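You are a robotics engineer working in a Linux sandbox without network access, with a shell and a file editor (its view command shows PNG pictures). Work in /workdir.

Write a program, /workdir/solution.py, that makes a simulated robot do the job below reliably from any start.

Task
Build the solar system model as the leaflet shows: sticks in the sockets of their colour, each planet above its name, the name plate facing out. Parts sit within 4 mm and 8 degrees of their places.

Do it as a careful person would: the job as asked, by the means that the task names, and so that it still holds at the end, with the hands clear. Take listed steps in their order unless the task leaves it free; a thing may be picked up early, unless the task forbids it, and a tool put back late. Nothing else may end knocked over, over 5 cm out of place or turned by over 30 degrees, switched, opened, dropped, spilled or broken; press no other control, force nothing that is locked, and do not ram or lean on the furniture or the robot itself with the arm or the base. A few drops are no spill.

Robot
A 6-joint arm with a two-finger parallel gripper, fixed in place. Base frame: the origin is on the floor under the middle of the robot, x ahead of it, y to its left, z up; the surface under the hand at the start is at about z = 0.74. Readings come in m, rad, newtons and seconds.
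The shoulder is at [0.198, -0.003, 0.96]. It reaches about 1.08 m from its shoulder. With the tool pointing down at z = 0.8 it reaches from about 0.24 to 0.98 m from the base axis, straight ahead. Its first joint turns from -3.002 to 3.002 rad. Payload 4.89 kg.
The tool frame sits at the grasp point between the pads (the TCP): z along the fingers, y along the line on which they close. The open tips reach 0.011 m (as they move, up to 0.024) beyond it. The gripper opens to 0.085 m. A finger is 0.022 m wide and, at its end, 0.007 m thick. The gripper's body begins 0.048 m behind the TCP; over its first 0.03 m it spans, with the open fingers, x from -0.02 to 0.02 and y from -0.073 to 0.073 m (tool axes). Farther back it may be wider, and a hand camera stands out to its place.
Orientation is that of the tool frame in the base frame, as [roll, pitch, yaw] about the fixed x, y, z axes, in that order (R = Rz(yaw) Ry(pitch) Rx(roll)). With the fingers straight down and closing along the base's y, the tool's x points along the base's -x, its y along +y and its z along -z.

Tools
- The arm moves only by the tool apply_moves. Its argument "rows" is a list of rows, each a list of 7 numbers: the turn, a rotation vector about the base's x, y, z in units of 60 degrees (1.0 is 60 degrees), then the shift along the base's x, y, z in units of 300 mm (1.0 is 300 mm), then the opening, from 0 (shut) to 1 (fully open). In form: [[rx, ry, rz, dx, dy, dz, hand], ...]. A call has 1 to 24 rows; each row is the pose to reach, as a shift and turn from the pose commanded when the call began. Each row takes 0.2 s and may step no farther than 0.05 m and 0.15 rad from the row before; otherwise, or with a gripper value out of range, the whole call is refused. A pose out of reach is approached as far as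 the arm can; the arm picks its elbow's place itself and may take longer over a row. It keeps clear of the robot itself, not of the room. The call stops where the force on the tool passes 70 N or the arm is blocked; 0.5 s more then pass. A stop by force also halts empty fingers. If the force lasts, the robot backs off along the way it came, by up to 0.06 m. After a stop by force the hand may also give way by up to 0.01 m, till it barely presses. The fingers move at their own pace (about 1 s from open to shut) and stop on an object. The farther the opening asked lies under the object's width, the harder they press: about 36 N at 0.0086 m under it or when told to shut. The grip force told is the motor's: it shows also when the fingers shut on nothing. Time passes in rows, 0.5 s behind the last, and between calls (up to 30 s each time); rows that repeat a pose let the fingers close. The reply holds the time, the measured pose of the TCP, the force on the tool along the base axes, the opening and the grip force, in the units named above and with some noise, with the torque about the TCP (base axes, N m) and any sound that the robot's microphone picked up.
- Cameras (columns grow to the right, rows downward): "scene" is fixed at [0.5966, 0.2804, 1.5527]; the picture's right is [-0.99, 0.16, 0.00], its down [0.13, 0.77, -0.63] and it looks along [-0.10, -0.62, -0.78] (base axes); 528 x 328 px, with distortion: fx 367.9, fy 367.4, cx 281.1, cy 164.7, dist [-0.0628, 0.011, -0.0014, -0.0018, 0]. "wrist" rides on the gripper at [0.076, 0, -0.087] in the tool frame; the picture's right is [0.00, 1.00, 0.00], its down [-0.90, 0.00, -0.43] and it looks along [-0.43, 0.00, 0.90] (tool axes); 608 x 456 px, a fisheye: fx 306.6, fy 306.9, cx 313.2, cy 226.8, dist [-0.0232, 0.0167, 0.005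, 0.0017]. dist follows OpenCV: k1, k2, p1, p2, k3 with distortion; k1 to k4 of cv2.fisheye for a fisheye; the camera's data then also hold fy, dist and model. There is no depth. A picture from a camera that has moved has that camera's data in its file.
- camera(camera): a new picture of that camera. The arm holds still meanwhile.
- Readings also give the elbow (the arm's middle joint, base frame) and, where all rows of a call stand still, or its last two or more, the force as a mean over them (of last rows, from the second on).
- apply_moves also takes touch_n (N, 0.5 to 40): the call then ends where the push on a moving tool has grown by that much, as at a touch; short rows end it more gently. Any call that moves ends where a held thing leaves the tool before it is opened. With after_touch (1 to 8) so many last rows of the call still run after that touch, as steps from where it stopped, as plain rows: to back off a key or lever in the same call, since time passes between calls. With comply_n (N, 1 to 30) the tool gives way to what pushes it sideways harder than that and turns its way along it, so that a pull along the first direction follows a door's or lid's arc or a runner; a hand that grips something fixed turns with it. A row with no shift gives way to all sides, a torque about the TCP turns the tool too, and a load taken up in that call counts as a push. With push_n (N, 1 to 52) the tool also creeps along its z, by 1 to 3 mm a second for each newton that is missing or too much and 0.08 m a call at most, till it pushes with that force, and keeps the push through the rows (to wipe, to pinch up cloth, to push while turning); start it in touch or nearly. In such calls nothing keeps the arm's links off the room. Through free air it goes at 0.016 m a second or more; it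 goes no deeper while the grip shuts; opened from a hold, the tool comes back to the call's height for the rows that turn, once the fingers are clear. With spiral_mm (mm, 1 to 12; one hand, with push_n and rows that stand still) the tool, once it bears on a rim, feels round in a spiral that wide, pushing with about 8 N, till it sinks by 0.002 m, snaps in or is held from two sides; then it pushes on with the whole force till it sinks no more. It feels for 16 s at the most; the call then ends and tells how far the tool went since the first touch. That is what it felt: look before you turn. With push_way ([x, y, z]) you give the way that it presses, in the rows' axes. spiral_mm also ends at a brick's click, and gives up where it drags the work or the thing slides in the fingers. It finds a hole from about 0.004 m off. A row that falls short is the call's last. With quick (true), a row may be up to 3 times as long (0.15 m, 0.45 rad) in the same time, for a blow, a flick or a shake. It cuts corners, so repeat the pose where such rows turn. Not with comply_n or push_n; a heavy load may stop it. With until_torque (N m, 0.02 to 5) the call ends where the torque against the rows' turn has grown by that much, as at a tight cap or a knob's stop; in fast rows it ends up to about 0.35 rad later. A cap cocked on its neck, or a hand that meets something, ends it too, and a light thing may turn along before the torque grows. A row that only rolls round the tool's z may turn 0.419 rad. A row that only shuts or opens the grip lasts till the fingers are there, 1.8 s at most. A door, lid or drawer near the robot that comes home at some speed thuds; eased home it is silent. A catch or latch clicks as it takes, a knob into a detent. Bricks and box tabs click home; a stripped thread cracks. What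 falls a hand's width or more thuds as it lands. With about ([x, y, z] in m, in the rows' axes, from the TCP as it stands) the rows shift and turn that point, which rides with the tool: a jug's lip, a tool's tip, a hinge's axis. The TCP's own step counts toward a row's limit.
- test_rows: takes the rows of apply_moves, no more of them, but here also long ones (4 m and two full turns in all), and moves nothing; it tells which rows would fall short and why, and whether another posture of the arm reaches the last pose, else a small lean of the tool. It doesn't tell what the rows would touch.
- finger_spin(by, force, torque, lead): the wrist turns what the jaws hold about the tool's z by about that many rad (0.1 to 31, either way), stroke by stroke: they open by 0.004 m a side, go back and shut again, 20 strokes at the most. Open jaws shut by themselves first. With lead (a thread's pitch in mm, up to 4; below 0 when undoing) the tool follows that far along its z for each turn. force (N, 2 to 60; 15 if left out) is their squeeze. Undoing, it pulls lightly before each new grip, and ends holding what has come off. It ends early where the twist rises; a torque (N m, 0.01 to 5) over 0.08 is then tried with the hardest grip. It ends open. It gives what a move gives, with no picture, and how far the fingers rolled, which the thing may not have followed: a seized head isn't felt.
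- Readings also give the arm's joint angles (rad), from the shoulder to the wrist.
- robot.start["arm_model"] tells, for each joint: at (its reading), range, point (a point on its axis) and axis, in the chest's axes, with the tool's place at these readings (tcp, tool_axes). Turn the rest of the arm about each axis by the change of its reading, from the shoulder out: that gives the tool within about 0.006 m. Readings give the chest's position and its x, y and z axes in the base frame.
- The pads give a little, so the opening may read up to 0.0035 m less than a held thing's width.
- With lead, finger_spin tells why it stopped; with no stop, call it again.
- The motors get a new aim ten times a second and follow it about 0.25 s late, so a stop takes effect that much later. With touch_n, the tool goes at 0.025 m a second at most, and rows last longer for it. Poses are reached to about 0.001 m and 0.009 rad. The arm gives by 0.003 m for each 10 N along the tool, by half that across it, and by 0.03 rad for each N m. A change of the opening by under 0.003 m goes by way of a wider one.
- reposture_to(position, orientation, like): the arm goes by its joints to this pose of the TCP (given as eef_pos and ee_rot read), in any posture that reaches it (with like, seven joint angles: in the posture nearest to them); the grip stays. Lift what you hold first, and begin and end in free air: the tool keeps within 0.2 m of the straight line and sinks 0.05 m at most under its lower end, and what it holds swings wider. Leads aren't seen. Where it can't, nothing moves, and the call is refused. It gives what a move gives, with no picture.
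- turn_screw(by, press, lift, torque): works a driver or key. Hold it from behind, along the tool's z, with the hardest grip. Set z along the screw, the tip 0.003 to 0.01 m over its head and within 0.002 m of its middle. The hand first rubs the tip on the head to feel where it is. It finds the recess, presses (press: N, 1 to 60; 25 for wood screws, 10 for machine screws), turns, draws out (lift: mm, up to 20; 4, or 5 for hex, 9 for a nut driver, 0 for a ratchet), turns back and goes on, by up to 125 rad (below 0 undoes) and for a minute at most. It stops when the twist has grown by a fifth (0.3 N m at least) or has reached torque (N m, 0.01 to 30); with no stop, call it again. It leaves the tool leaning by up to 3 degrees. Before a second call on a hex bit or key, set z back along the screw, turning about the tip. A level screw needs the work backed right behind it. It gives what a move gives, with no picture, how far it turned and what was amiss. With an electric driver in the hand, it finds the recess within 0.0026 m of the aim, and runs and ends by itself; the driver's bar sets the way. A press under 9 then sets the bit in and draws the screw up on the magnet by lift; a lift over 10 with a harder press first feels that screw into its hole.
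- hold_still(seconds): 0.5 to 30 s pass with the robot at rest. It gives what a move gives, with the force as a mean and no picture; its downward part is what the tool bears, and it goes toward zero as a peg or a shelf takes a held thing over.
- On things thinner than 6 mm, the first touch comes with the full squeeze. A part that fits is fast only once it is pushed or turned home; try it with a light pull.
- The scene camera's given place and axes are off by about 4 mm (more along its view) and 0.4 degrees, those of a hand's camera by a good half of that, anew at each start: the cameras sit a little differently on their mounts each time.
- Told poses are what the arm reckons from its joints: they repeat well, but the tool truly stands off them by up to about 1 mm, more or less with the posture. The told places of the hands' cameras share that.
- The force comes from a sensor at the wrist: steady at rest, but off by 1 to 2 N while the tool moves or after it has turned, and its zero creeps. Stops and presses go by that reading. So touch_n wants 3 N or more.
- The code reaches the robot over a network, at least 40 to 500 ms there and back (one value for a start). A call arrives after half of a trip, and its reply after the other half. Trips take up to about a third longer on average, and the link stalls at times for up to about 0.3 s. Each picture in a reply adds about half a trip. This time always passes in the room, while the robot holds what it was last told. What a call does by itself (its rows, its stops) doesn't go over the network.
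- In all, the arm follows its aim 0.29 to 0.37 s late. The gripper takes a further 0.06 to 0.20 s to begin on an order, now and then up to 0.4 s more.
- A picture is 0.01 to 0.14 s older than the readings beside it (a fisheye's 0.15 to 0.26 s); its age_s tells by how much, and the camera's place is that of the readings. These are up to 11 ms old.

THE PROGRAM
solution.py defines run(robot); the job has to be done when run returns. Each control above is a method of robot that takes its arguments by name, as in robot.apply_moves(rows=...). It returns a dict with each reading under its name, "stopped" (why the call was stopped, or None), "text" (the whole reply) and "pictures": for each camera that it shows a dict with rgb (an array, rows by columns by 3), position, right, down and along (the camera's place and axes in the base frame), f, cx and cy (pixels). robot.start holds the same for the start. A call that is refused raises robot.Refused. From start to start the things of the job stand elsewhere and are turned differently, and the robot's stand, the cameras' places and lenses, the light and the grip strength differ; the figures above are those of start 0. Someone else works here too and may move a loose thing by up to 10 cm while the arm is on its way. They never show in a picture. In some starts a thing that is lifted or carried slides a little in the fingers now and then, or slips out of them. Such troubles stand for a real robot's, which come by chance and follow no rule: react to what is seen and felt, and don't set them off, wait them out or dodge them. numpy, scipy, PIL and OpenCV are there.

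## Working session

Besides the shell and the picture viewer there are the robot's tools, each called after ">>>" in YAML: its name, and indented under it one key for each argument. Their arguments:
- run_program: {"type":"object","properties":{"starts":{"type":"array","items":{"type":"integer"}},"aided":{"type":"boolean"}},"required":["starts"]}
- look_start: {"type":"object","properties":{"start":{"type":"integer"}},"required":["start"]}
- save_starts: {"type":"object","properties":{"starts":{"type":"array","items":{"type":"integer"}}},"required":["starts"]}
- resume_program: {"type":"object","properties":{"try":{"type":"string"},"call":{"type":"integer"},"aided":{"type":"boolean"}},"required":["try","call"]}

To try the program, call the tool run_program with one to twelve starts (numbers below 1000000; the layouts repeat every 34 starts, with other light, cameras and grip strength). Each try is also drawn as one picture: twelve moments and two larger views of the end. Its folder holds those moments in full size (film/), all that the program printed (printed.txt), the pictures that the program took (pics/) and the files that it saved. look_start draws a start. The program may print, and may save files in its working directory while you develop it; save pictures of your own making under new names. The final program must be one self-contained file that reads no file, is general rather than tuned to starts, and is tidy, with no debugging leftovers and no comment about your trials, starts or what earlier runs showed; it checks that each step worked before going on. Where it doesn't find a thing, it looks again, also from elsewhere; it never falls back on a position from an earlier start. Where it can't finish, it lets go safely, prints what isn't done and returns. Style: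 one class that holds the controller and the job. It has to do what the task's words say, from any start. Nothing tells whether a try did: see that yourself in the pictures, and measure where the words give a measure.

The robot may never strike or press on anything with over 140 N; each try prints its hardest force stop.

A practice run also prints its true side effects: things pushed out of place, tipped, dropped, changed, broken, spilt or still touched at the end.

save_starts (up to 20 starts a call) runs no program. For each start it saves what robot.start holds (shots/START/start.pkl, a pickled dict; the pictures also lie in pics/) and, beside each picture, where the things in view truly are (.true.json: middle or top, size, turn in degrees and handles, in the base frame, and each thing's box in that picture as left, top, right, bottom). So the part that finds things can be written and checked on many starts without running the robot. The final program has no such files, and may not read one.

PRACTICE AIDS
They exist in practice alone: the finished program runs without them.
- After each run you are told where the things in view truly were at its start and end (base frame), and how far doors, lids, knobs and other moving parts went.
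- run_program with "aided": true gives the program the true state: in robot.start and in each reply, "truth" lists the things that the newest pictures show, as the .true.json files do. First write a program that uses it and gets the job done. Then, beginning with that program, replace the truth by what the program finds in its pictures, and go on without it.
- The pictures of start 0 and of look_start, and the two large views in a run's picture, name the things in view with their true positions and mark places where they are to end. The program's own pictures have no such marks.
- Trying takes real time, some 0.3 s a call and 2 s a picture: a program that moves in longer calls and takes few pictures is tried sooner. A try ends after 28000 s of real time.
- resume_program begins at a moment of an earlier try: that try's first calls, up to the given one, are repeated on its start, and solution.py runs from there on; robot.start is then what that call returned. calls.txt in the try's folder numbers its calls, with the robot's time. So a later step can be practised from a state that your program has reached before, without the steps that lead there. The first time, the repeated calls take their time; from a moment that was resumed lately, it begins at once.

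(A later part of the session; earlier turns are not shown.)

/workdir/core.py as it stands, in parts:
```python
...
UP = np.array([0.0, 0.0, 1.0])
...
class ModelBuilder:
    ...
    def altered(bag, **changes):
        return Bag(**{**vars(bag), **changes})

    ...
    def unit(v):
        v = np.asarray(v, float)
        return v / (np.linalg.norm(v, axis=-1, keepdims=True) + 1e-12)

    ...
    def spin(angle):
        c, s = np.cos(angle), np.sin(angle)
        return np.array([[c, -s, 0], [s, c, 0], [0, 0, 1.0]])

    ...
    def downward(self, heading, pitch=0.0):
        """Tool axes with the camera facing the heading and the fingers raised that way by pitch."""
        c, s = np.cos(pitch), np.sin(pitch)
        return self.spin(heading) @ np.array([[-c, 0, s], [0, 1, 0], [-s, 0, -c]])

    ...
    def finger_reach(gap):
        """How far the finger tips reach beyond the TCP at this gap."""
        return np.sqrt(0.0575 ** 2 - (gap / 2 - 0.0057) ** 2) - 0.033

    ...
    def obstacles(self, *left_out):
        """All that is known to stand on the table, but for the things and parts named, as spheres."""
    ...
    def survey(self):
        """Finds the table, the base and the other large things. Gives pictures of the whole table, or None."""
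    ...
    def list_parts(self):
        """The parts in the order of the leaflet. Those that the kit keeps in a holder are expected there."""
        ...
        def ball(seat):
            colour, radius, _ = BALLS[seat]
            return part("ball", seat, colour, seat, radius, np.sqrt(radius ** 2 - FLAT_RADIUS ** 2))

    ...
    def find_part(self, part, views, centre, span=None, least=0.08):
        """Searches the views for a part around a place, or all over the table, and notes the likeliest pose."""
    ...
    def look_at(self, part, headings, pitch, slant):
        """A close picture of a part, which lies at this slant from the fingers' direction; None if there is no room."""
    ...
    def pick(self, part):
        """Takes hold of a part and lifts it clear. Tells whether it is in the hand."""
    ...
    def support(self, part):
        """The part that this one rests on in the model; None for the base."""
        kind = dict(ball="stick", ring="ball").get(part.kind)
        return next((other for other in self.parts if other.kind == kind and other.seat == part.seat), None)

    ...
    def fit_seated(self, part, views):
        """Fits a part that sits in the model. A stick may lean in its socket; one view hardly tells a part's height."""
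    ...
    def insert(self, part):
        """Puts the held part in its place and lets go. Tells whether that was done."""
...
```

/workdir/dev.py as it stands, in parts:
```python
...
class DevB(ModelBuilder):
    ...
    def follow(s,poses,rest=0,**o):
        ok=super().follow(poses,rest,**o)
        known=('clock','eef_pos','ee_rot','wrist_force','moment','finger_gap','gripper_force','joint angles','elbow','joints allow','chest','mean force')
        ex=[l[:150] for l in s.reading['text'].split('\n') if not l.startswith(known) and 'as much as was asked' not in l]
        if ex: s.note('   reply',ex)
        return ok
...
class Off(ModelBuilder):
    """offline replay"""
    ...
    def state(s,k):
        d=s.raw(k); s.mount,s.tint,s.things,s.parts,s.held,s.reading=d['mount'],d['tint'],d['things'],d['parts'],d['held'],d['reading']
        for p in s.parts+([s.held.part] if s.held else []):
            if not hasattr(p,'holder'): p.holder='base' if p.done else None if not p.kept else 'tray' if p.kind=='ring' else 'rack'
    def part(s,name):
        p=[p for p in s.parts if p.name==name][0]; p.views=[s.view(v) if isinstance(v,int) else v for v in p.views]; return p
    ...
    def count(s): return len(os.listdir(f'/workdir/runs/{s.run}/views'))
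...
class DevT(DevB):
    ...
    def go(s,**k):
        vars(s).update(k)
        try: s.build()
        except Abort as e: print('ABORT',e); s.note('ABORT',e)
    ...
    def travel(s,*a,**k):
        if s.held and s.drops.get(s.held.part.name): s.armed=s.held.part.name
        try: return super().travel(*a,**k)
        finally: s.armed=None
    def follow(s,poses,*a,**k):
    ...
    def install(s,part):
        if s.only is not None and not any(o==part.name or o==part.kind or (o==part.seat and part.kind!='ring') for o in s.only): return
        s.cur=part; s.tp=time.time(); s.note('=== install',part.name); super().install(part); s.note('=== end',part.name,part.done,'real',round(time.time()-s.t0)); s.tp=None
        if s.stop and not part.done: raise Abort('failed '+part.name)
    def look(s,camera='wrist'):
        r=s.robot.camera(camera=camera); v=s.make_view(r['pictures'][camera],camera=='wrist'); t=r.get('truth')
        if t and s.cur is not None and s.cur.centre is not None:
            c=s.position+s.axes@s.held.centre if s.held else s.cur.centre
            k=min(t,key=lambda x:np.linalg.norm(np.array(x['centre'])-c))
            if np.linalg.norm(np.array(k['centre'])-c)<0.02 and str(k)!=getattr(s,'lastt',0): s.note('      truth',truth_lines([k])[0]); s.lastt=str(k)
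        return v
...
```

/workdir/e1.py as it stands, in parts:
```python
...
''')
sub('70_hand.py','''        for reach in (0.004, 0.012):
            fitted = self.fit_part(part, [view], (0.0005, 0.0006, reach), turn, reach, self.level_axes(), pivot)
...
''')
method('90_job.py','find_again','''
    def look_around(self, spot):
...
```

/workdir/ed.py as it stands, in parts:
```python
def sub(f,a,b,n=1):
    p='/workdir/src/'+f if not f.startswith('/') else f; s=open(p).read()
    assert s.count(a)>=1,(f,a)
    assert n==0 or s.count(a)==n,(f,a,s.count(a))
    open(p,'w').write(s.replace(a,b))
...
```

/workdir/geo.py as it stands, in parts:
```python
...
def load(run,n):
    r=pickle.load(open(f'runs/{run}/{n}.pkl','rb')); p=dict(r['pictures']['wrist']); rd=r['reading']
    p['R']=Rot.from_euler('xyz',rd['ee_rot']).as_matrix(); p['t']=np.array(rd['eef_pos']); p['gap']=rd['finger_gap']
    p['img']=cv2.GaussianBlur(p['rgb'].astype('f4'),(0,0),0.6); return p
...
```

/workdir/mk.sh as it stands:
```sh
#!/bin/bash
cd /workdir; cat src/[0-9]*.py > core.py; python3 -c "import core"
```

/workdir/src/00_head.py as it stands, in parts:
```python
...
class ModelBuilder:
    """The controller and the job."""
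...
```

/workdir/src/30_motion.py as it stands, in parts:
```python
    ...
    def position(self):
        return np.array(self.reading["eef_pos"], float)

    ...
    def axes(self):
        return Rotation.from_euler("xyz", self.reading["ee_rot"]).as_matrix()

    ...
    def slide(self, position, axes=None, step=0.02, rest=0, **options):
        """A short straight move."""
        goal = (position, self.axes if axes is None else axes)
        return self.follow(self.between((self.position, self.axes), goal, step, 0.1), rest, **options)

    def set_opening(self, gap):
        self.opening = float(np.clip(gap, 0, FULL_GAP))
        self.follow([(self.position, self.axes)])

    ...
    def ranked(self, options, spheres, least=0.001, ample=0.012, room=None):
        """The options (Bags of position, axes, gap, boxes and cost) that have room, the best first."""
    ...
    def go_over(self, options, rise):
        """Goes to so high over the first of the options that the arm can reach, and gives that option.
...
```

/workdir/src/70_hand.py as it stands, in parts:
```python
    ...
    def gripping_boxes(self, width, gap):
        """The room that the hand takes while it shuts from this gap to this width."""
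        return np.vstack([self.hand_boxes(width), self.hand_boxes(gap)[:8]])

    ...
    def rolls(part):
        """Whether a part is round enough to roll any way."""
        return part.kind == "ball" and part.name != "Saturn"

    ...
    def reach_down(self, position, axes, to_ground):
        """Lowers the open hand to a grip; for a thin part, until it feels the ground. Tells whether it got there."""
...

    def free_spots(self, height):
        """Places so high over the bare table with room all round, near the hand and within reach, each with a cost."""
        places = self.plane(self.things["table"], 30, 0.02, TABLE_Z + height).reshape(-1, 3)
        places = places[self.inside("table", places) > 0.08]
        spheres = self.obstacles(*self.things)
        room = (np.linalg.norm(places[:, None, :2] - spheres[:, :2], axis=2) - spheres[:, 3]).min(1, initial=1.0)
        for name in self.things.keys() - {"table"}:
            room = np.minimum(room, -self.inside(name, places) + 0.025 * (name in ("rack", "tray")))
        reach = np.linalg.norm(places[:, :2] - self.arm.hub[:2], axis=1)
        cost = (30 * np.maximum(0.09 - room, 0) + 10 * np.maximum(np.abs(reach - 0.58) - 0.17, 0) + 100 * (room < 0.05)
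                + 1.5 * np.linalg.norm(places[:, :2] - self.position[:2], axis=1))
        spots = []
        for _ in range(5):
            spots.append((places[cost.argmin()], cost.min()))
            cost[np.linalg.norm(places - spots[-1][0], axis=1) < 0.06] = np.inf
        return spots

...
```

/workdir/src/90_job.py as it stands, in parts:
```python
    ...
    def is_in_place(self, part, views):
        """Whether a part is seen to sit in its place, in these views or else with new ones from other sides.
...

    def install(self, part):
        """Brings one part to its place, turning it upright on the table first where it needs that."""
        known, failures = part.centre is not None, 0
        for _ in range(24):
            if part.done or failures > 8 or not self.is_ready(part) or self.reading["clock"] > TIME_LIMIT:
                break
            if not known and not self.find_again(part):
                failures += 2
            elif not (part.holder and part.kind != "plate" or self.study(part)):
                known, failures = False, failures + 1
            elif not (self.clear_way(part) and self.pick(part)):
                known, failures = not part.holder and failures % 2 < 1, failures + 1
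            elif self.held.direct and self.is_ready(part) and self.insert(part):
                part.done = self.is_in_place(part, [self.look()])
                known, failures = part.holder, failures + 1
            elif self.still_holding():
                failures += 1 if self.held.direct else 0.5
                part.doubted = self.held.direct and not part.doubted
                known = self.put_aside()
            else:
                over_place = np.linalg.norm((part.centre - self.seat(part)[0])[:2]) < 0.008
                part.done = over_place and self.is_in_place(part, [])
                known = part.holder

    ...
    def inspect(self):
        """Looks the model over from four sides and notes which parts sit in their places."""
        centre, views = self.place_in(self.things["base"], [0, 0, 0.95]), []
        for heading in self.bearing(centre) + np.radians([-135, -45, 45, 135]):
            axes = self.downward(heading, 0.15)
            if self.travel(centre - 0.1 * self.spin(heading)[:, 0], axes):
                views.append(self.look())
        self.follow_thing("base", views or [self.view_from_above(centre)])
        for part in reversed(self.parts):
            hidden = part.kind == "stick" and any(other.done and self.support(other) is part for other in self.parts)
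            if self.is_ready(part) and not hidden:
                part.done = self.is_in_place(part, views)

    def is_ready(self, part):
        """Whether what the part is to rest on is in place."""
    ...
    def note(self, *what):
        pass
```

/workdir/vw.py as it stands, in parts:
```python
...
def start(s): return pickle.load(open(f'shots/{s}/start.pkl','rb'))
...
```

```bash
cd /workdir; sed -i "s#'src/#'#g" e2.py && python3 e2.py && ./mk.sh && grep -n "SWIVEL_LIMIT" core.py; grep -n "Jupiter" runs/029_start203/log.txt | grep "check\|seat\|===" | cut -c1-150; grep -h "check Jupiter" runs/02[5-9]*/log.txt | cut -c1-110 | tail -50
```

```text
21:SWIVEL_LIMIT = 1.86  # turned farther, the shoulder meets the robot's body
529:        if posture is None or abs(posture.joints[0]) > SWIVEL_LIMIT or beyond_table:
96:[259s v28] === install green stick of Jupiter
101:[279s v29] seat green stick of Jupiter [ 0.4814 -0.3627  0.8395] (array([-0.0005,  0.    ,  0.    ]), np.float64(1.5707963267948966)) room 0.0289
106:[294s v31] check green stick of Jupiter [ 0.0007 -0.0002 -0.    ] [ 0.0013 -0.0025  1.    ] 0.9048 0.5711
107:[294s v31] === end green stick of Jupiter True real 337
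249:[638s v68] === install Jupiter
296:[818s v82] seat Jupiter [ 0.4807 -0.3626  0.8634] (array([0., 0., 0.]), np.float64(-0.5235987755982994)) room 0.0196
302:[831s v84] check Jupiter [-0.0004 -0.0005 -0.0001] [0. 0. 1.] 0.5417 0.5802
303:[831s v84] === end Jupiter True real 1048
534:[1472s v133] check Jupiter [ 0.0017  0.0025 -0.0007] [0. 0. 1.] 0.7447 0.5473
[725s v122] check Jupiter [ 0.0018  0.0014 -0.0002] [0. 0. 1.] 0.6875 0.6503
[920s v152] check Jupiter [ 0.0014  0.0015 -0.0001] [0. 0. 1.] 0.6466 0.5835
[1158s v209] check Jupiter [ 0.0014  0.0013 -0.0003] [0. 0. 1.] 0.7218 0.5908
[1397s v266] check Jupiter [ 0.0014  0.0014 -0.0002] [0. 0. 1.] 0.6642 0.5803
[605s v72] check Jupiter [ 0.0019  0.0034 -0.0001] [0. 0. 1.] 0.6042 0.5636
[891s v108] check Jupiter [ 0.002   0.0034 -0.0004] [0. 0. 1.] 0.8305 0.5398
[180s v29] check Jupiter [ 0.0023  0.0012 -0.0002] [0. 0. 1.] 0.7708 0.5701
[204s v32] check Jupiter [ 0.0023  0.0018 -0.0002] [0. 0. 1.] 0.6875 0.6102
[467s v67] check Jupiter [ 0.0024  0.0025 -0.0007] [0. 0. 1.] 0.7982 0.5889
[472s v68] check Jupiter [ 0.0024  0.0026 -0.0007] [0. 0. 1.] 0.7389 0.5586
[481s v69] check Jupiter [ 0.0024  0.0026 -0.0007] [0. 0. 1.] 0.7171 0.5494
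[484s v70] check Jupiter [ 0.0025  0.0026 -0.0007] [0. 0. 1.] 0.7154 0.5502
[508s v73] check Jupiter [ 0.0015  0.0008 -0.0001] [0. 0. 1.] 0.7083 0.6040
[579s v85] check Jupiter [ 0.0014  0.0015 -0.0008] [0. 0. 1.] 0.6981 0.6015
[601s v89] check Jupiter [ 0.0014  0.0015 -0.0008] [0. 0. 1.] 0.7798 0.6007
[282s v38] check Jupiter [ 0.001   0.001  -0.0002] [0. 0. 1.] 0.7500 0.6365
[305s v41] check Jupiter [ 0.0009  0.0015 -0.0001] [0. 0. 1.] 0.7708 0.6302
[542s v73] check Jupiter [ 0.0011  0.0023 -0.0007] [0. 0. 1.] 0.7333 0.5671
[609s v85] check Jupiter [ 0.0012  0.0021 -0.0006] [0. 0. 1.] 0.7164 0.5921
[631s v89] check Jupiter [ 0.0011  0.002  -0.0007] [0. 0. 1.] 0.6842 0.5806
[755s v89] check Jupiter [-0.0012  0.     -0.0001] [0. 0. 1.] 0.6042 0.5617
[1042s v124] check Jupiter [-0.0016  0.0001 -0.0004] [0. 0. 1.] 0.7545 0.5779
[612s v82] check Jupiter [ 0.0019  0.0022 -0.0001] [0. 0. 1.] 0.8333 0.5765
[883s v118] check Jupiter [ 0.0015  0.0039 -0.0001] [0. 0. 1.] 0.8056 0.4920
[894s v119] check Jupiter [ 0.0016  0.0039 -0.0001] [0. 0. 1.] 0.7941 0.5001
[902s v120] check Jupiter [ 0.0017  0.004  -0.    ] [0. 0. 1.] 0.7283 0.5156
[904s v121] check Jupiter [ 0.0016  0.0039 -0.    ] [0. 0. 1.] 0.7554 0.4939
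[930s v124] check Jupiter [ 0.0018  0.0013 -0.    ] [0. 0. 1.] 0.8333 0.5842
[950s v128] check Jupiter [0.0024 0.0008 0.    ] [0. 0. 1.] 0.7105 0.4925
[540s v74] check Jupiter [ 0.001  -0.0003 -0.0001] [0. 0. 1.] 0.6250 0.5798
[891s v122] check Jupiter [-0.0004 -0.002  -0.0007] [0. 0. 1.] 0.7475 0.5635
[760s v93] check Jupiter [ 0.0013  0.0008 -0.0001] [0. 0. 1.] 0.7708 0.5881
[1033s v129] check Jupiter [ 0.0009  0.0002 -0.0002] [0. 0. 1.] 0.8083 0.5930
[527s v73] check Jupiter [ 0.0012  0.0017 -0.0001] [0. 0. 1.] 0.6667 0.5598
[783s v109] check Jupiter [ 0.0014  0.0022 -0.0004] [0. 0. 1.] 0.7355 0.5771
[692s v88] check Jupiter [ 0.0008  0.0012 -0.0002] [0. 0. 1.] 0.7292 0.5847
[990s v124] check Jupiter [ 0.0013  0.0013 -0.0004] [0. 0. 1.] 0.7257 0.4636
[789s v97] check Jupiter [-0.0006  0.0011 -0.0002] [0. 0. 1.] 0.6458 0.5400
[1022s v130] check Jupiter [-0.0009  0.0008 -0.0003] [0. 0. 1.] 0.7383 0.5732
[652s v73] check Jupiter [ 0.0009  0.0006 -0.0001] [0. 0. 1.] 0.7708 0.5921
[949s v109] check Jupiter [ 0.0016  0.0015 -0.0005] [0. 0. 1.] 0.7810 0.6287
[589s v79] check Jupiter [ 0.0017 -0.0003 -0.0001] [0. 0. 1.] 0.5625 0.5188
[849s v115] check Jupiter [ 0.0019 -0.0001 -0.0007] [0. 0. 1.] 0.7200 0.5526
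[851s v120] check Jupiter [ 0.0009 -0.0002 -0.0001] [0. 0. 1.] 0.7083 0.5558
[1107s v153] check Jupiter [ 0.0014  0.0002 -0.0002] [0. 0. 1.] 0.7559 0.5749
[1307s v198] check Jupiter [ 0.0015  0.     -0.0005] [0. 0. 1.] 0.7500 0.5667
[544s v73] check Jupiter [ 0.0001  0.0007 -0.0001] [0. 0. 1.] 0.7083 0.6356
[805s v109] check Jupiter [-0.0003  0.0009 -0.0005] [0. 0. 1.] 0.8261 0.6147
[831s v84] check Jupiter [-0.0004 -0.0005 -0.0001] [0. 0. 1.] 0.5417 0.5802
[1472s v133] check Jupiter [ 0.0017  0.0025 -0.0007] [0. 0. 1.] 0.7447 0.5473
```

View /workdir/v/a.png

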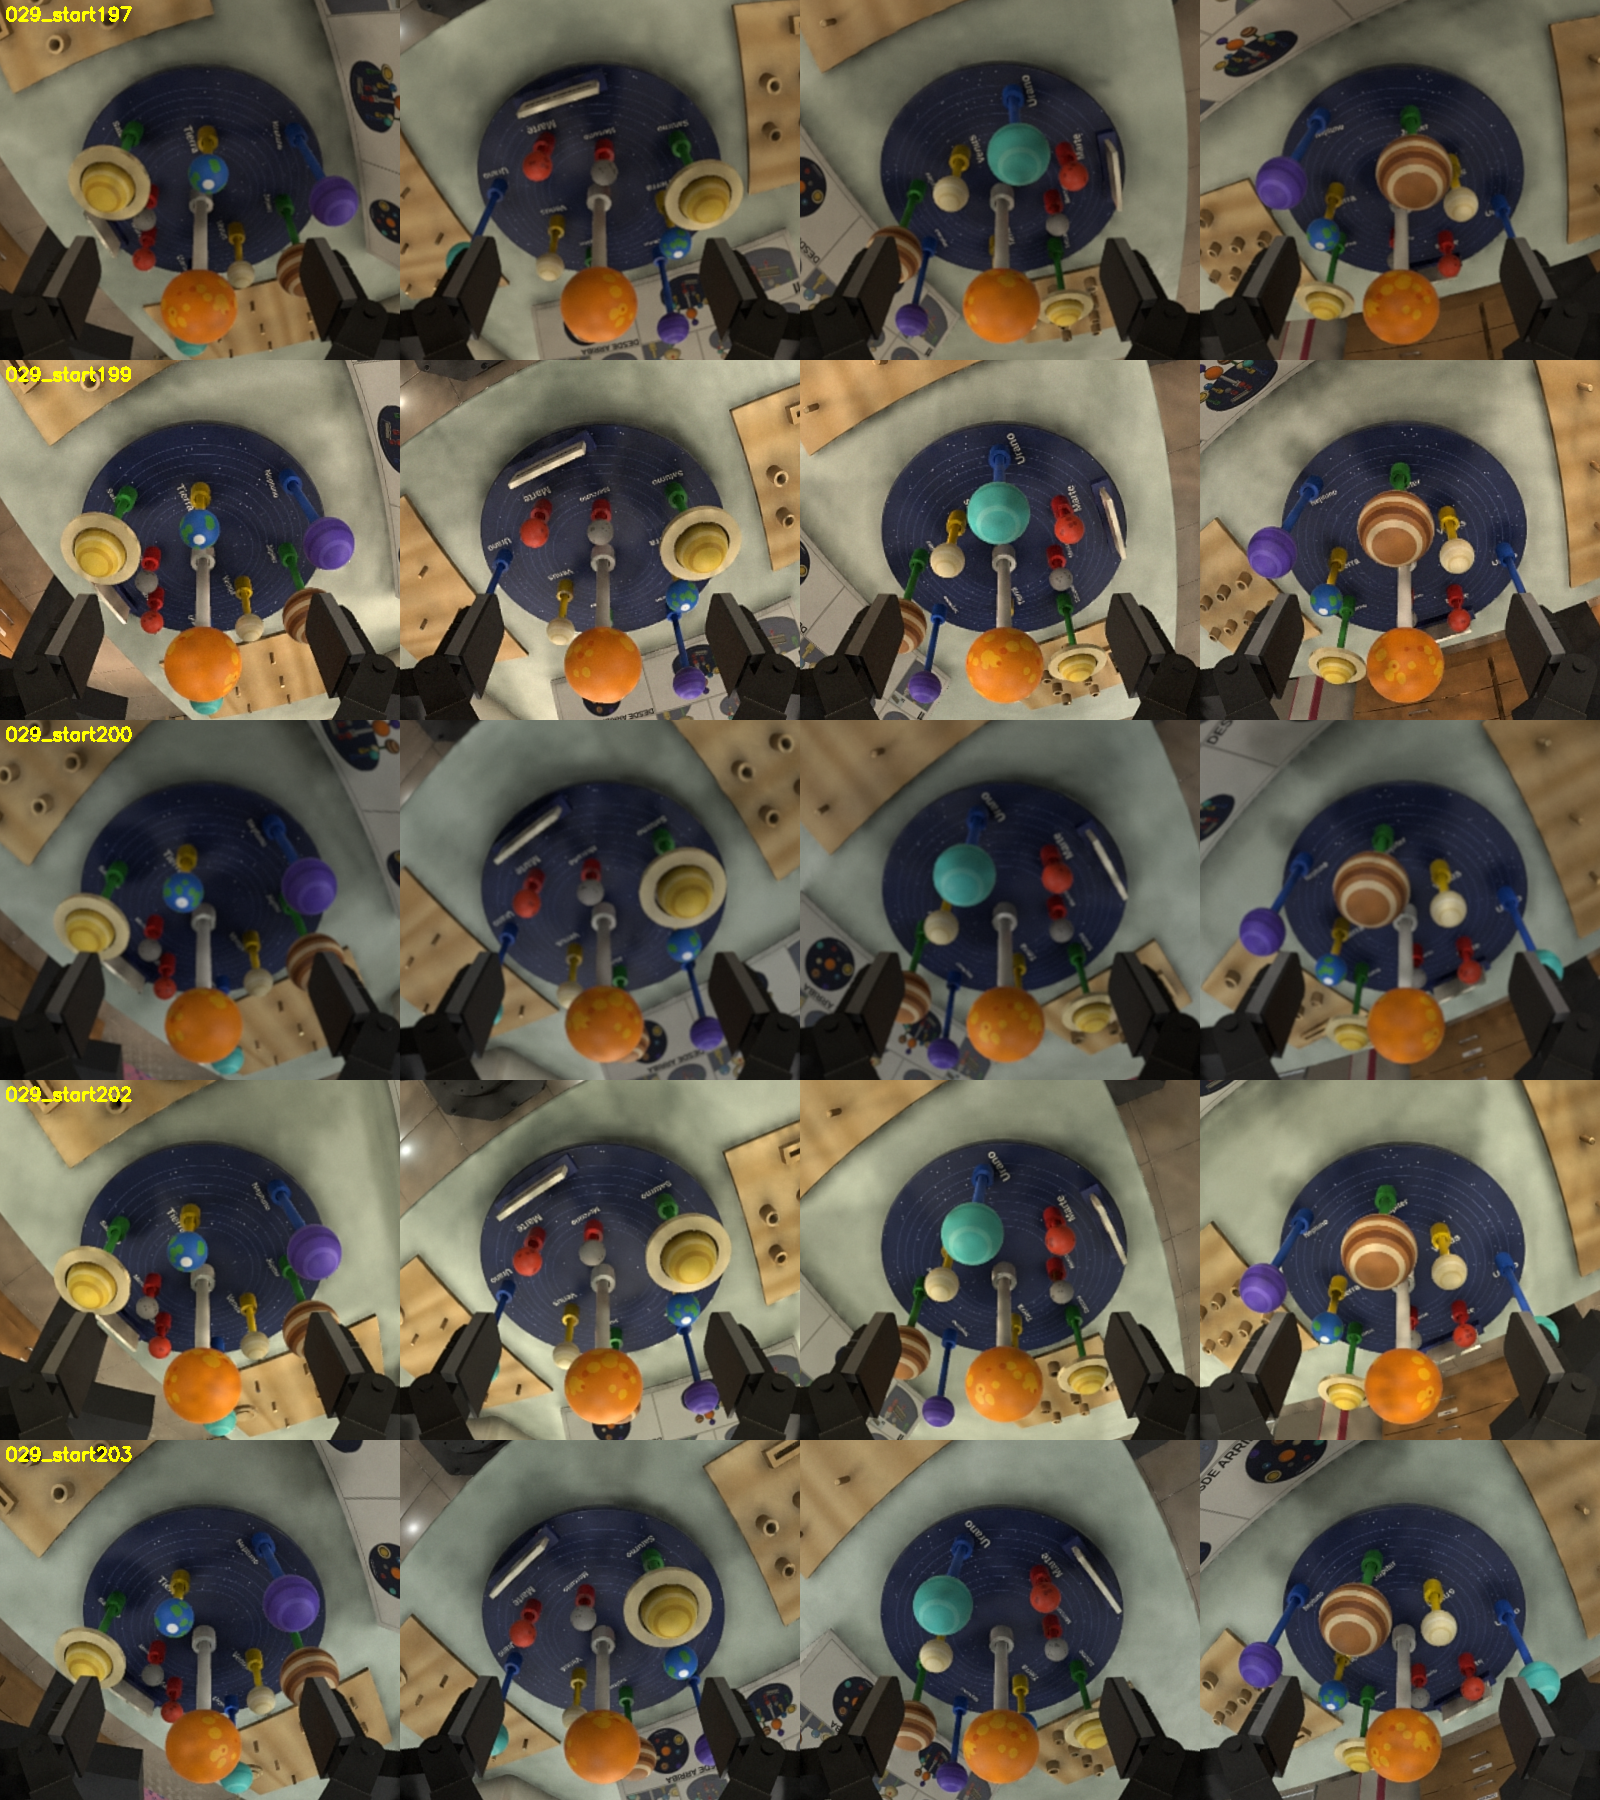

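```bash
cd /workdir; cat audit.py; grep -h "truth brown" runs/*/log.txt | tail -12 | cut -c1-160; python3 - <<'E'
import json
d=json.load(open('/workdir/shots/0/pics/000_scene.true.json')) if __import__('os').path.exists('/workdir/shots/0/pics/000_scene.true.json') else None
print(str(d)[:900])
E
ls runs/029_start203/film | tail -5
```

```text
from dev import *
import glob,re,sys
def audit(run):
    L=open(f'/workdir/runs/{run}/log.txt').read().strip().split('\n')
    idx=[i for i,l in enumerate(L) if '] find base' in l]
    ends=[i for i,l in enumerate(L) if '=== end' in l]
    if not idx or not ends or idx[-1]<ends[-1]: return
    i=[j for j in idx if j>ends[-1]][0]
    k=int(re.search(r'v(\d+)\]',L[i]).group(1)); k0=int(re.search(r'v(\d+)\]',L[ends[-1]]).group(1))
    o=Off(run); n=o.count(); o.state(k); o.quiet=True
    V=[o.view(j) for j in range(k0+1,n) if o.raw(j)['on_hand']]
    if len(V)<3: return
    b=o.fit_thing('base',V,o.things['base'],0.003).values; o.move_thing('base',b)
    out=[]
    for p in o.parts:
        if not p.done or p.kind=='stick': continue
        seat=o.seat(p)[0]; s=o.altered(p,centre=seat,axes=o.spin(b[2]),done=True,views=[])
        f=o.fit_part(s,V,(0.004,)*3,(0.15,)*3,0.005); f=o.fit_part(f,V,(0.003,)*3,(0.15,)*3,0.002)
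        d=(f.centre-seat)@o.spin(b[2]); t=np.degrees(np.arccos(min(1,f.axes[2,2])))
        if p.kind!='ball' or np.linalg.norm(d)>0.002: out.append(f"{p.name[:7]} {np.round(d*1000,1)} {t:.1f}d sh{f.share:.2f}")
    print(run,len(V),' | '.join(out),flush=True)
for r in sys.argv[1:]:
    try: audit(r.rstrip('/').split('/')[-1])
    except Exception as e: print(r,'ERR',repr(e)[:80])
[808s v94]       truth brown planet [ 0.138 -0.559  0.763] tilt 0 yaw -125.0 z [0.74, 0.787]
[866s v105]       truth brown planet [ 0.548 -0.288  0.919] tilt 1 yaw -125.0 z [0.895, 0.943]
[879s v106]       truth brown planet [ 0.549 -0.289  0.859] tilt 1 yaw -125.0 z [0.836, 0.883]
[945s v115]       truth brown planet [ 0.491 -0.613  0.763] tilt 0 yaw -49.0 z [0.74, 0.787]
[1016s v126]       truth brown planet [ 0.582 -0.594  0.763] tilt 149 yaw 136.0 z [0.726, 0.8]
[1067s v129]       truth brown planet [ 0.266 -0.677  0.763] tilt 108 yaw 151.0 z [0.728, 0.798]
[1104s v133]       truth brown planet [ 0.285 -0.667  0.763] tilt 128 yaw 152.0 z [0.725, 0.8]
[1196s v146]       truth brown planet [ 0.285 -0.666  0.763] tilt 128 yaw 132.0 z [0.725, 0.8]
[1224s v148]       truth brown planet [ 0.276 -0.676  0.763] tilt 88 yaw 129.0 z [0.733, 0.793]
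[1261s v151]       truth brown planet [ 0.269 -0.684  0.763] tilt 0 yaw 115.0 z [0.74, 0.787]
[1334s v165]       truth brown planet [ 0.612 -0.382  0.919] tilt 1 yaw 114.0 z [0.895, 0.943]
[1347s v166]       truth brown planet [ 0.614 -0.379  0.859] tilt 0 yaw 114.0 z [0.836, 0.883]
{'time_s': 0.0, 'things': [{'name': 'starry model base', 'centre': [0.521, -0.292, 0.759], 'size': [0.27, 0.27, 0.038], 'yaw': -135.0, 'tilt': 0, 'foot_top_z': [0.74, 0.778], 'box': [224, 145, 326, 231]}, {'name': 'red stick', 'centre': [0.648, -0.093, 0.773], 'size': [0.008, 0.008, 0.05], 'yaw': -135.0, 'tilt': 0, 'foot_top_z': [0.748, 0.798], 'box': [230, 250, 235, 260]}, {'name': 'grey planet', 'centre': [0.435, -0.45, 0.75], 'size': [0.022, 0.021, 0.02], 'yaw': 75.0, 'tilt': 0, 'foot_top_z': [0.74, 0.76], 'box': [292, 135, 299, 142]}, {'name': 'yellow stick', 'centre': [0.723, -0.097, 0.783], 'size': [0.008, 0.008, 0.07], 'yaw': -135.0, 'tilt': 0, 'foot_top_z': [0.748, 0.818], 'box': [194, 249, 202, 264]}, {'name': 'cream planet', 'centre': [0.38, -0.492, 0.761], 'size': [0.028, 0.028, 0.026], 'yaw': 137.0, 'tilt': 0, 'foot_top_z': [0.748, 0.774], 'box': [306, 119, 315, 128]}, {'name
07_686s.png
08_850s.png
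09_1048s.png
10_1224s.png
11_1476s.png
```

View /workdir/runs/029_start203/film.png

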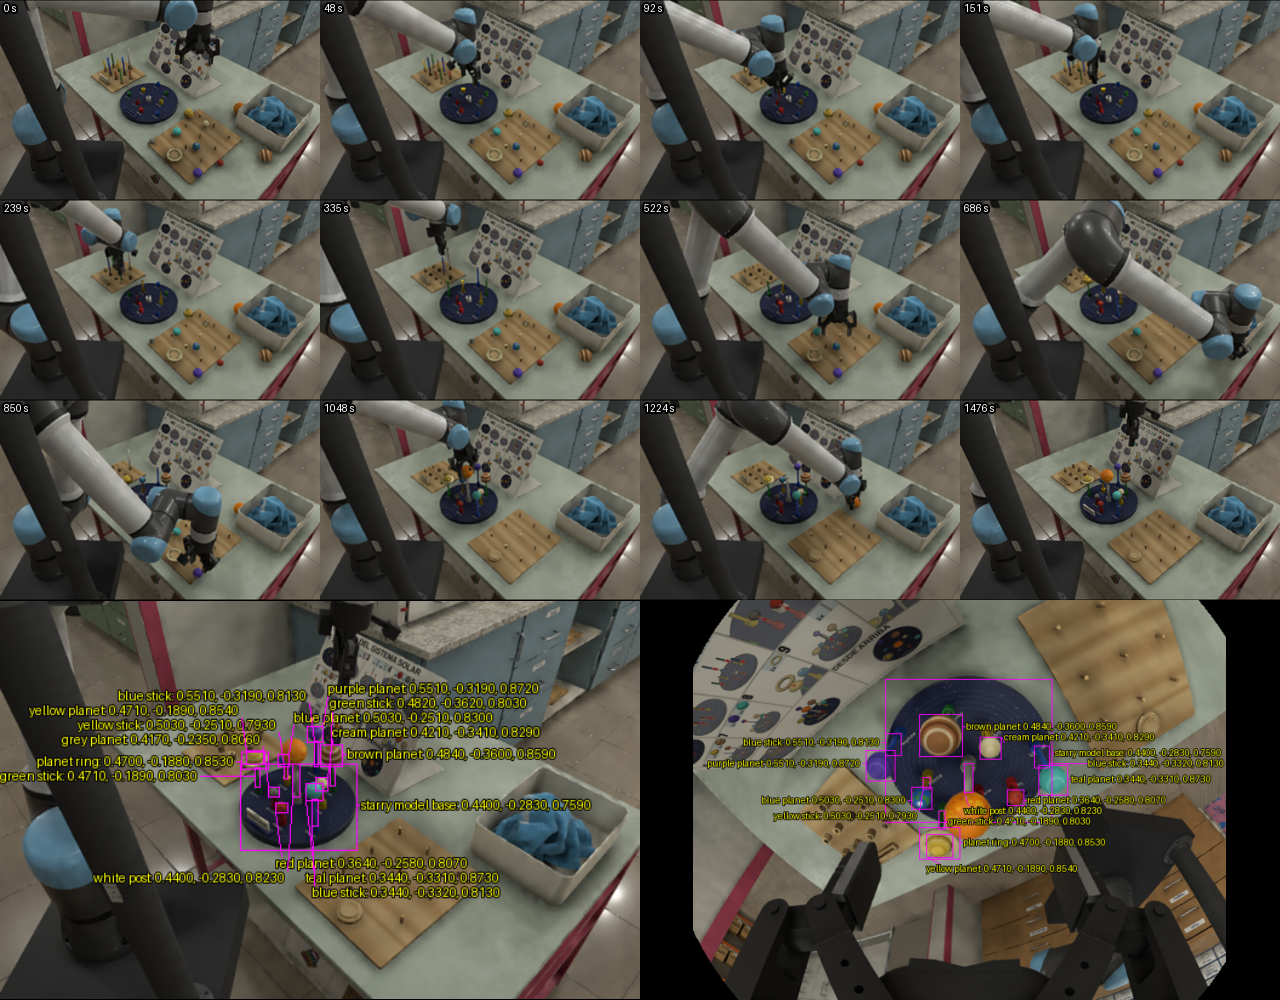

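```bash
cd /workdir; cat > solution.py <<'E'
import sys; sys.path.insert(0,'/workdir')
from dev import *
class X(DevT):
    def press(s,part,forces):
        top=part.centre+(part.half if part.kind=='stick' else part.radius)*UP
        ax=s.downward(s.heading)
        s.travel(top+(0.02+s.finger_reach(0))*UP,ax,0); s.set_opening(0)
        s.slide(s.position-0.025*UP,step=0.002,touch_n=4); z=s.position[2]
        for f in forces:
            s.follow([(s.position,s.axes)],rest=16,push_n=f,push_way=[0,0,-1])
            print('press',part.name,f,round(1000*(s.position[2]-z),2),s.reading['wrist_force'],[l for l in s.reading['text'].split('\n') if 'sound' in l or 'click' in l])
        s.slide(s.position+0.04*UP,step=0.004)
    def where(s,part,tag):
        seat=s.seat(part)[0]; seated=s.altered(part,centre=seat,axes=np.eye(3))
        V=[s.look_at(seated,s.h0+np.radians([d,d-20,d+20]),0.2,0.65) for d in (0,120,240)]
        V=[v for v in V if v]
        f=s.fit_seated(seated,V); st=s.support(part); g=s.fit_seated(s.altered(st,centre=s.seat(st)[0],axes=np.eye(3)),V)
        print(tag,round(s.reading['clock']),np.round(1000*(f.centre-seat),1),round(f.share,2),'stick',np.round(1000*(g.centre-s.seat(st)[0]),1),np.round(g.axes[:2,2],3),round(g.share,2))
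        part.centre=f.centre
    def assemble(s):
        views=s.survey(); s.parts=s.list_parts()
        for p in s.parts:
            if p.centre is None: s.find_part(p,views,s.things['tray'])
        st,j=[[p for p in s.parts if p.name==n][0] for n in ('green stick of Jupiter','Jupiter')]
        s.install(st); s.press(st,(10,25,45)); s.install(j); s.h0=s.heading
        s.where(j,'placed'); s.press(j,(10,25,45)); s.where(j,'pressed')
        for k in range(4):
            for _ in range(4): s.robot.hold_still(seconds=30)
            s.where(j,'later')
        s.pick(j); print('lifted',s.reading['wrist_force'],s.held is not None); s.reading=s.robot.hold_still(seconds=1); print(s.reading['wrist_force'])
        s.insert(j); s.where(j,'again')
def run(robot):
    X(robot).go(cap=2000, partcap=900, stop=False)
E
```

```text
(no output)
```

>>> run_program:
  starts: [0,3]

```text
start 0: the program ran to its end; ended at 821 s after 203 calls; force stops 0; side effects: none; picture: runs/031_start0/film.png
truly, at the start (base frame, m): starry model base middle [0.521, -0.292, 0.759], turned -135.0 degrees; red stick middle [0.648, -0.093, 0.773], turned -135.0 degrees; grey planet middle [0.435, -0.45, 0.75], turned 75.0 degrees; yellow stick middle [0.723, -0.097, 0.783], turned -135.0 degrees; cream planet middle [0.38, -0.492, 0.761], turned 137.0 degrees; yellow stick middle [0.719, -0.023, 0.783], turned -135.0 degrees; blue planet middle [0.402, -0.129, 0.754], turned 167.0 degrees; red stick middle [0.651, -0.167, 0.773], turned -135.0 degrees; red planet middle [0.293, -0.535, 0.759], turned 148.0 degrees; green stick middle [0.758, -0.062, 0.793], turned -135.0 degrees; brown planet middle [0.348, -0.605, 0.771], turned -74.0 degrees; planet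 ring middle [0.206, -0.412, 0.758], turned -135.0 degrees; green stick middle [0.613, -0.128, 0.793], turned -135.0 degrees; yellow planet middle [0.236, -0.345, 0.766], turned -144.0 degrees; blue stick middle [0.684, -0.058, 0.803], turned -135.0 degrees; teal planet middle [0.493, -0.647, 0.757], turned -60.0 degrees
truly, at the end (base frame, m): starry model base middle [0.521, -0.292, 0.759], turned -135.0 degrees; red stick middle [0.648, -0.093, 0.773], turned -135.0 degrees; grey planet middle [0.435, -0.45, 0.75], turned 75.0 degrees; yellow stick middle [0.723, -0.097, 0.783], turned -135.0 degrees; cream planet middle [0.38, -0.492, 0.761], turned 137.0 degrees; yellow stick middle [0.719, -0.023, 0.783], turned -135.0 degrees; blue planet middle [0.402, -0.129, 0.754], turned 167.0 degrees; red stick middle [0.651, -0.167, 0.773], turned -135.0 degrees; red planet middle [0.293, -0.535, 0.759], turned 148.0 degrees; green stick middle [0.556, -0.376, 0.803], turned -135.0 degrees; brown planet middle [0.556, -0.376, 0.859], turned -74.0 degrees; planet ring middle [0.206, -0.412, 0.758], turned -135.0 degrees; green stick middle [0.613, -0.128, 0.793], turned -135.0 degrees; yellow planet middle [0.236, -0.345, 0.766], turned -144.0 degrees; blue stick middle [0.684, -0.058, 0.803], turned -135.0 degrees; teal planet middle [0.493, -0.647, 0.757], turned -60.0 degrees
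press green stick of Jupiter 10 -0.2 [0.0, 0.4, 10.4] []
press green stick of Jupiter 25 -0.5 [-0.6, 0.3, 23.9] []
press green stick of Jupiter 45 -0.3 [-2.1, 2.3, 44.7] []
placed 165 [ 2.6  0.1 -0.7] 0.79 stick [ 0.8 -0.2 -0. ] [ 0.01  -0.002] 0.77
press Jupiter 10 -0.7 [-0.1, 0.2, 10.2] []
press Jupiter 25 -1.2 [1.1, -0.3, 24.1] []
press Jupiter 45 -1.7 [2.3, -0.6, 47.3] []
pressed 208 [ 2.3  0.5 -0.4] 0.82 stick [ 0.8  0.1 -0. ] [0.01  0.001] 0.86
later 349 [ 2.2  0.7 -0.5] 0.73 stick [ 0.7  0.3 -0. ] [0.008 0.003] 0.85
later 490 [ 2.   0.6 -0.3] 0.82 stick [ 0.5 -0.  -0. ] [0.008 0.001] 0.83
later 631 [ 2.1  0.7 -0.6] 0.84 stick [ 0.7 -0.1 -0. ] [ 0.008 -0.001] 0.82
later 772 [ 2.   0.6 -0.6] 0.82 stick [ 0.5  0.  -0. ] [0.009 0.002] 0.86
lifted [-0.6, 0.5, -0.1] True
[-0.9, 0.4, 0.1]
again 819 [ 0.2 -1.2 -0.4] 0.79 stick [-0.1 -0.7 -0. ] [ 0.001 -0.007] 0.87
Not done: red stick of Mars, red stick of Mercury, yellow stick of Earth, yellow stick of Venus, green stick of Saturn, blue stick of Neptune, blue stick of Uranus, Mars, Mercury, Earth, Venus, Saturn, Neptune, Uranus, ring, white stick of Sun, Sun, name plate

start 3: the program ran to its end; ended at 838 s after 204 calls; force stops 0; side effects: none; picture: runs/031_start3/film.png
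truly, at the start (base frame, m): starry model base middle [0.519, -0.203, 0.759], turned -138.0 degrees; red stick middle [0.654, -0.005, 0.773], turned -133.0 degrees; grey planet middle [0.368, -0.46, 0.758], turned 75.0 degrees; yellow stick middle [0.728, -0.007, 0.783], turned -133.0 degrees; cream planet middle [0.263, -0.199, 0.753], turned 35.0 degrees; yellow stick middle [0.722, 0.067, 0.783], turned -133.0 degrees; blue planet middle [0.295, -0.303, 0.762], turned -35.0 degrees; red stick middle [0.659, -0.079, 0.773], turned -133.0 degrees; red planet middle [0.135, -0.476, 0.751], turned -4.0 degrees; green stick middle [0.762, 0.03, 0.793], turned -133.0 degrees; brown planet middle [0.367, -0.347, 0.771], turned -54.0 degrees; planet ring middle [0.206, -0.341, 0.758], turned -135.0 degrees; green stick middle [0.619, -0.042, 0.793], turned -133.0 degrees; yellow planet middle [0.419, -0.415, 0.766], turned 44.0 degrees; blue stick middle [0.688, 0.031, 0.803], turned -133.0 degrees; teal planet middle [0.13, -0.38, 0.765], turned 151.0 degrees
truly, at the end (base frame, m): starry model base middle [0.519, -0.203, 0.759], turned -138.0 degrees; red stick middle [0.653, -0.005, 0.773], turned -133.0 degrees; grey planet middle [0.368, -0.46, 0.758], turned 75.0 degrees; yellow stick middle [0.728, -0.006, 0.783], turned -133.0 degrees; cream planet middle [0.263, -0.199, 0.753], turned 35.0 degrees; yellow stick middle [0.722, 0.068, 0.783], turned -133.0 degrees; blue planet middle [0.295, -0.303, 0.762], turned -35.0 degrees; red stick middle [0.659, -0.079, 0.773], turned -133.0 degrees; red planet middle [0.135, -0.476, 0.751], turned -4.0 degrees; green stick middle [0.55, -0.286, 0.803], turned -134.0 degrees; brown planet middle [0.552, -0.284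, 0.859], turned -53.0 degrees; planet ring middle [0.206, -0.341, 0.758], turned -135.0 degrees; green stick middle [0.619, -0.042, 0.793], turned -133.0 degrees; yellow planet middle [0.419, -0.415, 0.766], turned 44.0 degrees; blue stick middle [0.688, 0.031, 0.803], turned -133.0 degrees; teal planet middle [0.13, -0.38, 0.765], turned 151.0 degrees
press green stick of Jupiter 10 -0.1 [-0.1, 0.3, 10.8] []
press green stick of Jupiter 25 -0.4 [0.0, 0.3, 27.0] []
press green stick of Jupiter 45 -0.3 [-1.5, 0.8, 46.1] []
placed 171 [ 1.8  1.1 -0.7] 0.76 stick [ 0.9  0.2 -0. ] [0.009 0.003] 0.84
press Jupiter 10 -0.8 [0.5, 0.2, 9.3] []
press Jupiter 25 -0.9 [0.6, 0.7, 24.9] []
press Jupiter 45 -1.5 [1.2, 0.1, 43.6] []
pressed 216 [ 2.2  3.1 -0.6] 0.72 stick [ 1.   0.8 -0. ] [0.008 0.008] 0.76
later 359 [ 2.2  2.8 -0.5] 0.72 stick [ 0.9  1.  -0. ] [0.006 0.011] 0.73
later 502 [ 2.1  3.1 -0.4] 0.75 stick [ 0.8  1.  -0. ] [0.008 0.008] 0.86
later 645 [ 2.1  3.  -0.6] 0.71 stick [ 0.7  0.9 -0. ] [0.007 0.008] 0.85
later 787 [ 2.   3.  -0.6] 0.75 stick [ 1.  1. -0.] [0.006 0.011] 0.77
lifted [-0.1, -0.3, -0.8] True
[0.5, -0.1, -0.7]
again 835 [ 3.   2.9 -0.5] 0.68 stick [ 1.   0.4 -0. ] [0.008 0.009] 0.79
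Not done: red stick of Mars, red stick of Mercury, yellow stick of Earth, yellow stick of Venus, green stick of Saturn, blue stick of Neptune, blue stick of Uranus, Mars, Mercury, Earth, Venus, Saturn, Neptune, Uranus, ring, white stick of Sun, Sun, name plate
```

```bash
cd /workdir; cat > t1.py <<'E'
from dev import *
import re,glob,collections
D=collections.defaultdict(list); T=collections.defaultdict(list)
for f in sorted(glob.glob('runs/02[4-9]_*/log.txt')):
    run=f.split('/')[1]; L=open(f).read(); seen=set()
    for m in re.finditer(r'v(\d+)\] check (.*?) \[(.*?)\] \[(.*?)\]',L):
        n=m.group(2)
        if n in seen: continue
        seen.add(n)
        try: b=pickle.load(open(f'runs/{run}/views/{m.group(1)}.pkl','rb'))['things']['base']
        except Exception: continue
        R=ModelBuilder.spin(b[2]); D[n].append(np.r_[np.array(m.group(3).split(),float)@R*1000,np.array(m.group(4).split(),float)@R*1000])
for n,v in D.items():
    v=np.array(v); print(f'{n:26s}',len(v),np.round(np.median(v[:,:3],0),2),np.round(v[:,:2].std(0),2),'lean mrad',np.round(np.median(v[:,3:5],0),1))
E
python3 t1.py
```

```text
red stick of Mars          22 [-0.06 -0.03  0.  ] [0.21 0.19] lean mrad [-0.2  1. ]
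red stick of Mercury       22 [0.01 0.02 0.  ] [0.22 0.23] lean mrad [ 0.2 -0.2]
yellow stick of Earth      22 [-0.09 -0.04  0.  ] [0.2  0.18] lean mrad [-1.6 -0.3]
yellow stick of Venus      22 [0.12 0.06 0.  ] [0.24 0.24] lean mrad [0.5 1. ]
green stick of Saturn      24 [0.03 0.21 0.  ] [0.25 0.25] lean mrad [0.9 0.9]
green stick of Jupiter     24 [0.07 0.17 0.  ] [0.22 0.25] lean mrad [0.3 1.5]
blue stick of Neptune      22 [0.07 0.07 0.  ] [0.25 0.34] lean mrad [0.4 0.3]
blue stick of Uranus       22 [ 0.11 -0.04  0.  ] [0.28 0.25] lean mrad [1.5 0.1]
Mars                       22 [0.19 0.08 0.  ] [0.52 0.39] lean mrad [0. 0.]
Mercury                    22 [0.13 0.24 0.  ] [0.64 0.7 ] lean mrad [0. 0.]
Earth                      22 [-0.01  0.37  0.  ] [0.51 0.52] lean mrad [0. 0.]
Venus                      22 [ 0.06 -0.01  0.  ] [0.59 0.39] lean mrad [0. 0.]
Saturn                     24 [0.01 0.12 0.  ] [0.63 0.78] lean mrad [0. 0.]
Jupiter                    23 [-0.59  0.11 -0.1 ] [0.89 1.28] lean mrad [0. 0.]
Neptune                    22 [ 0.13  0.17 -0.1 ] [0.65 0.6 ] lean mrad [0. 0.]
Uranus                     22 [-0.3   0.11  0.  ] [0.63 0.59] lean mrad [0. 0.]
ring                       23 [ 0.18 -0.36  0.  ] [0.73 0.62] lean mrad [-3.3 -2.6]
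white stick of Sun         24 [ 0.07 -0.    0.  ] [0.22 0.26] lean mrad [-0.2  0.4]
Sun                        24 [-0.05  0.03  0.1 ] [0.42 0.42] lean mrad [0. 0.]
name plate                 24 [-0.67 -0.    0.  ] [0.64 0.29] lean mrad [ 2. -5.]
```

```bash
cd /workdir; cat > e2.py <<'E'
from ed import *
sub('70_hand.py','''    def free_spots(self, height):''','''    def straighten(self, ball):
        """Tips a leaning ball back just past upright, by shutting the hand loosely round where it is to be."""
        seat, width, rise = self.seat(ball)[0], 2 * ball.radius, ball.radius + 0.034
        way, gap = self.unit((ball.centre - seat) * [1, 1, 0]), width + 0.018
        boxes, options = self.gripping_boxes(width, gap), []
        for heading, pitch in product(np.radians(np.arange(0, 360, 15)), (0, -0.3, 0.3)):
            axes = self.downward(heading, pitch)
            position = seat - 0.0015 * way - (self.finger_reach(gap) - 0.006) * axes[:, 2]
            cost = abs(pitch) - 8 * abs(axes[:, 1] @ way)
            options.append(Bag(position=position, axes=axes, gap=gap, boxes=boxes, cost=cost))
        if option := self.go_over(self.ranked(options, self.obstacles(ball.name), 0.002, 0.006), rise):
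            self.note("straighten", ball.name, ball.centre - seat, option.axes[:, 1] @ way, option.room)
            if self.reach_down(option.position, option.axes, False):
                self.set_opening(width)
                self.set_opening(gap)
            self.slide(self.position + rise * UP, step=0.008)

    def free_spots(self, height):''')
sub('90_job.py','''    def install(self, part):''','''    def confirm(self, part, views):
        """Notes whether a part sits in its place. A heavy ball may lean with its stick; it is straightened first."""
        part.done = self.is_in_place(part, views)
        for _ in range(3):
            offset = part.centre - self.seat(part)[0]
            if not (self.rolls(part) and part.holder and offset[2] < 0.002 and 0.0028 < np.hypot(*offset[:2]) < 0.006):
                break
            self.straighten(part)
            part.done = self.is_in_place(part, [])

    def install(self, part):''')
sub('90_job.py','part.done = self.is_in_place(part, [self.look()])','self.confirm(part, [self.look()])')
sub('90_job.py','''                part.done = self.is_in_place(part, views)

    def is_ready''','''                self.confirm(part, views)

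    def is_ready''')
E
python3 e2.py && ./mk.sh; cat > ressol.py <<'E'
import sys; sys.path.insert(0,'/workdir')
from dev import *
RUN='031_start3'
class X(DevT):
    def where(s,part,tag):
        seat=s.seat(part)[0]; seated=s.altered(part,centre=seat,axes=np.eye(3))
        V=[s.look_at(seated,s.h0+np.radians([d,d-20,d+20]),0.2,0.65) for d in (0,120,240)]
        V=[v for v in V if v]
        f=s.fit_seated(seated,V); st=s.support(part); g=s.fit_seated(s.altered(st,centre=s.seat(st)[0],axes=np.eye(3)),V)
        print(tag,round(s.reading['clock']),np.round(1000*(f.centre-seat),1),round(f.share,2),'stick',np.round(1000*(g.centre-s.seat(st)[0]),1),np.round(g.axes[:2,2],3),round(g.share,2))
        part.centre=f.centre
    def assemble(s):
        o=Off(RUN); o.state(o.count()-1)
        s.mount,s.tint,s.things,s.parts=o.mount,o.tint,o.things,o.parts
        for p in s.parts: p.views=[]
        j=[p for p in s.parts if p.name=='Jupiter'][0]; s.h0=s.heading
        s.where(j,'before')
        for k in range(5):
            s.straighten(j); s.where(j,'after')
def run(robot):
    st=pickle.load(open('/workdir/shots/0/start.pkl','rb'))
    for k in ('arm_model','chest position'): robot.start.setdefault(k,st[k])
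    X(robot).go(cap=2000, partcap=900, stop=False)
E
cp ressol.py solution.py; tail -2 runs/031_start3/calls.txt; tail -2 runs/029_start203/calls.txt
```

```text
203 835.6 s camera
204 837.8 s apply_moves
777 1472.5 s camera
778 1475.6 s apply_moves
```

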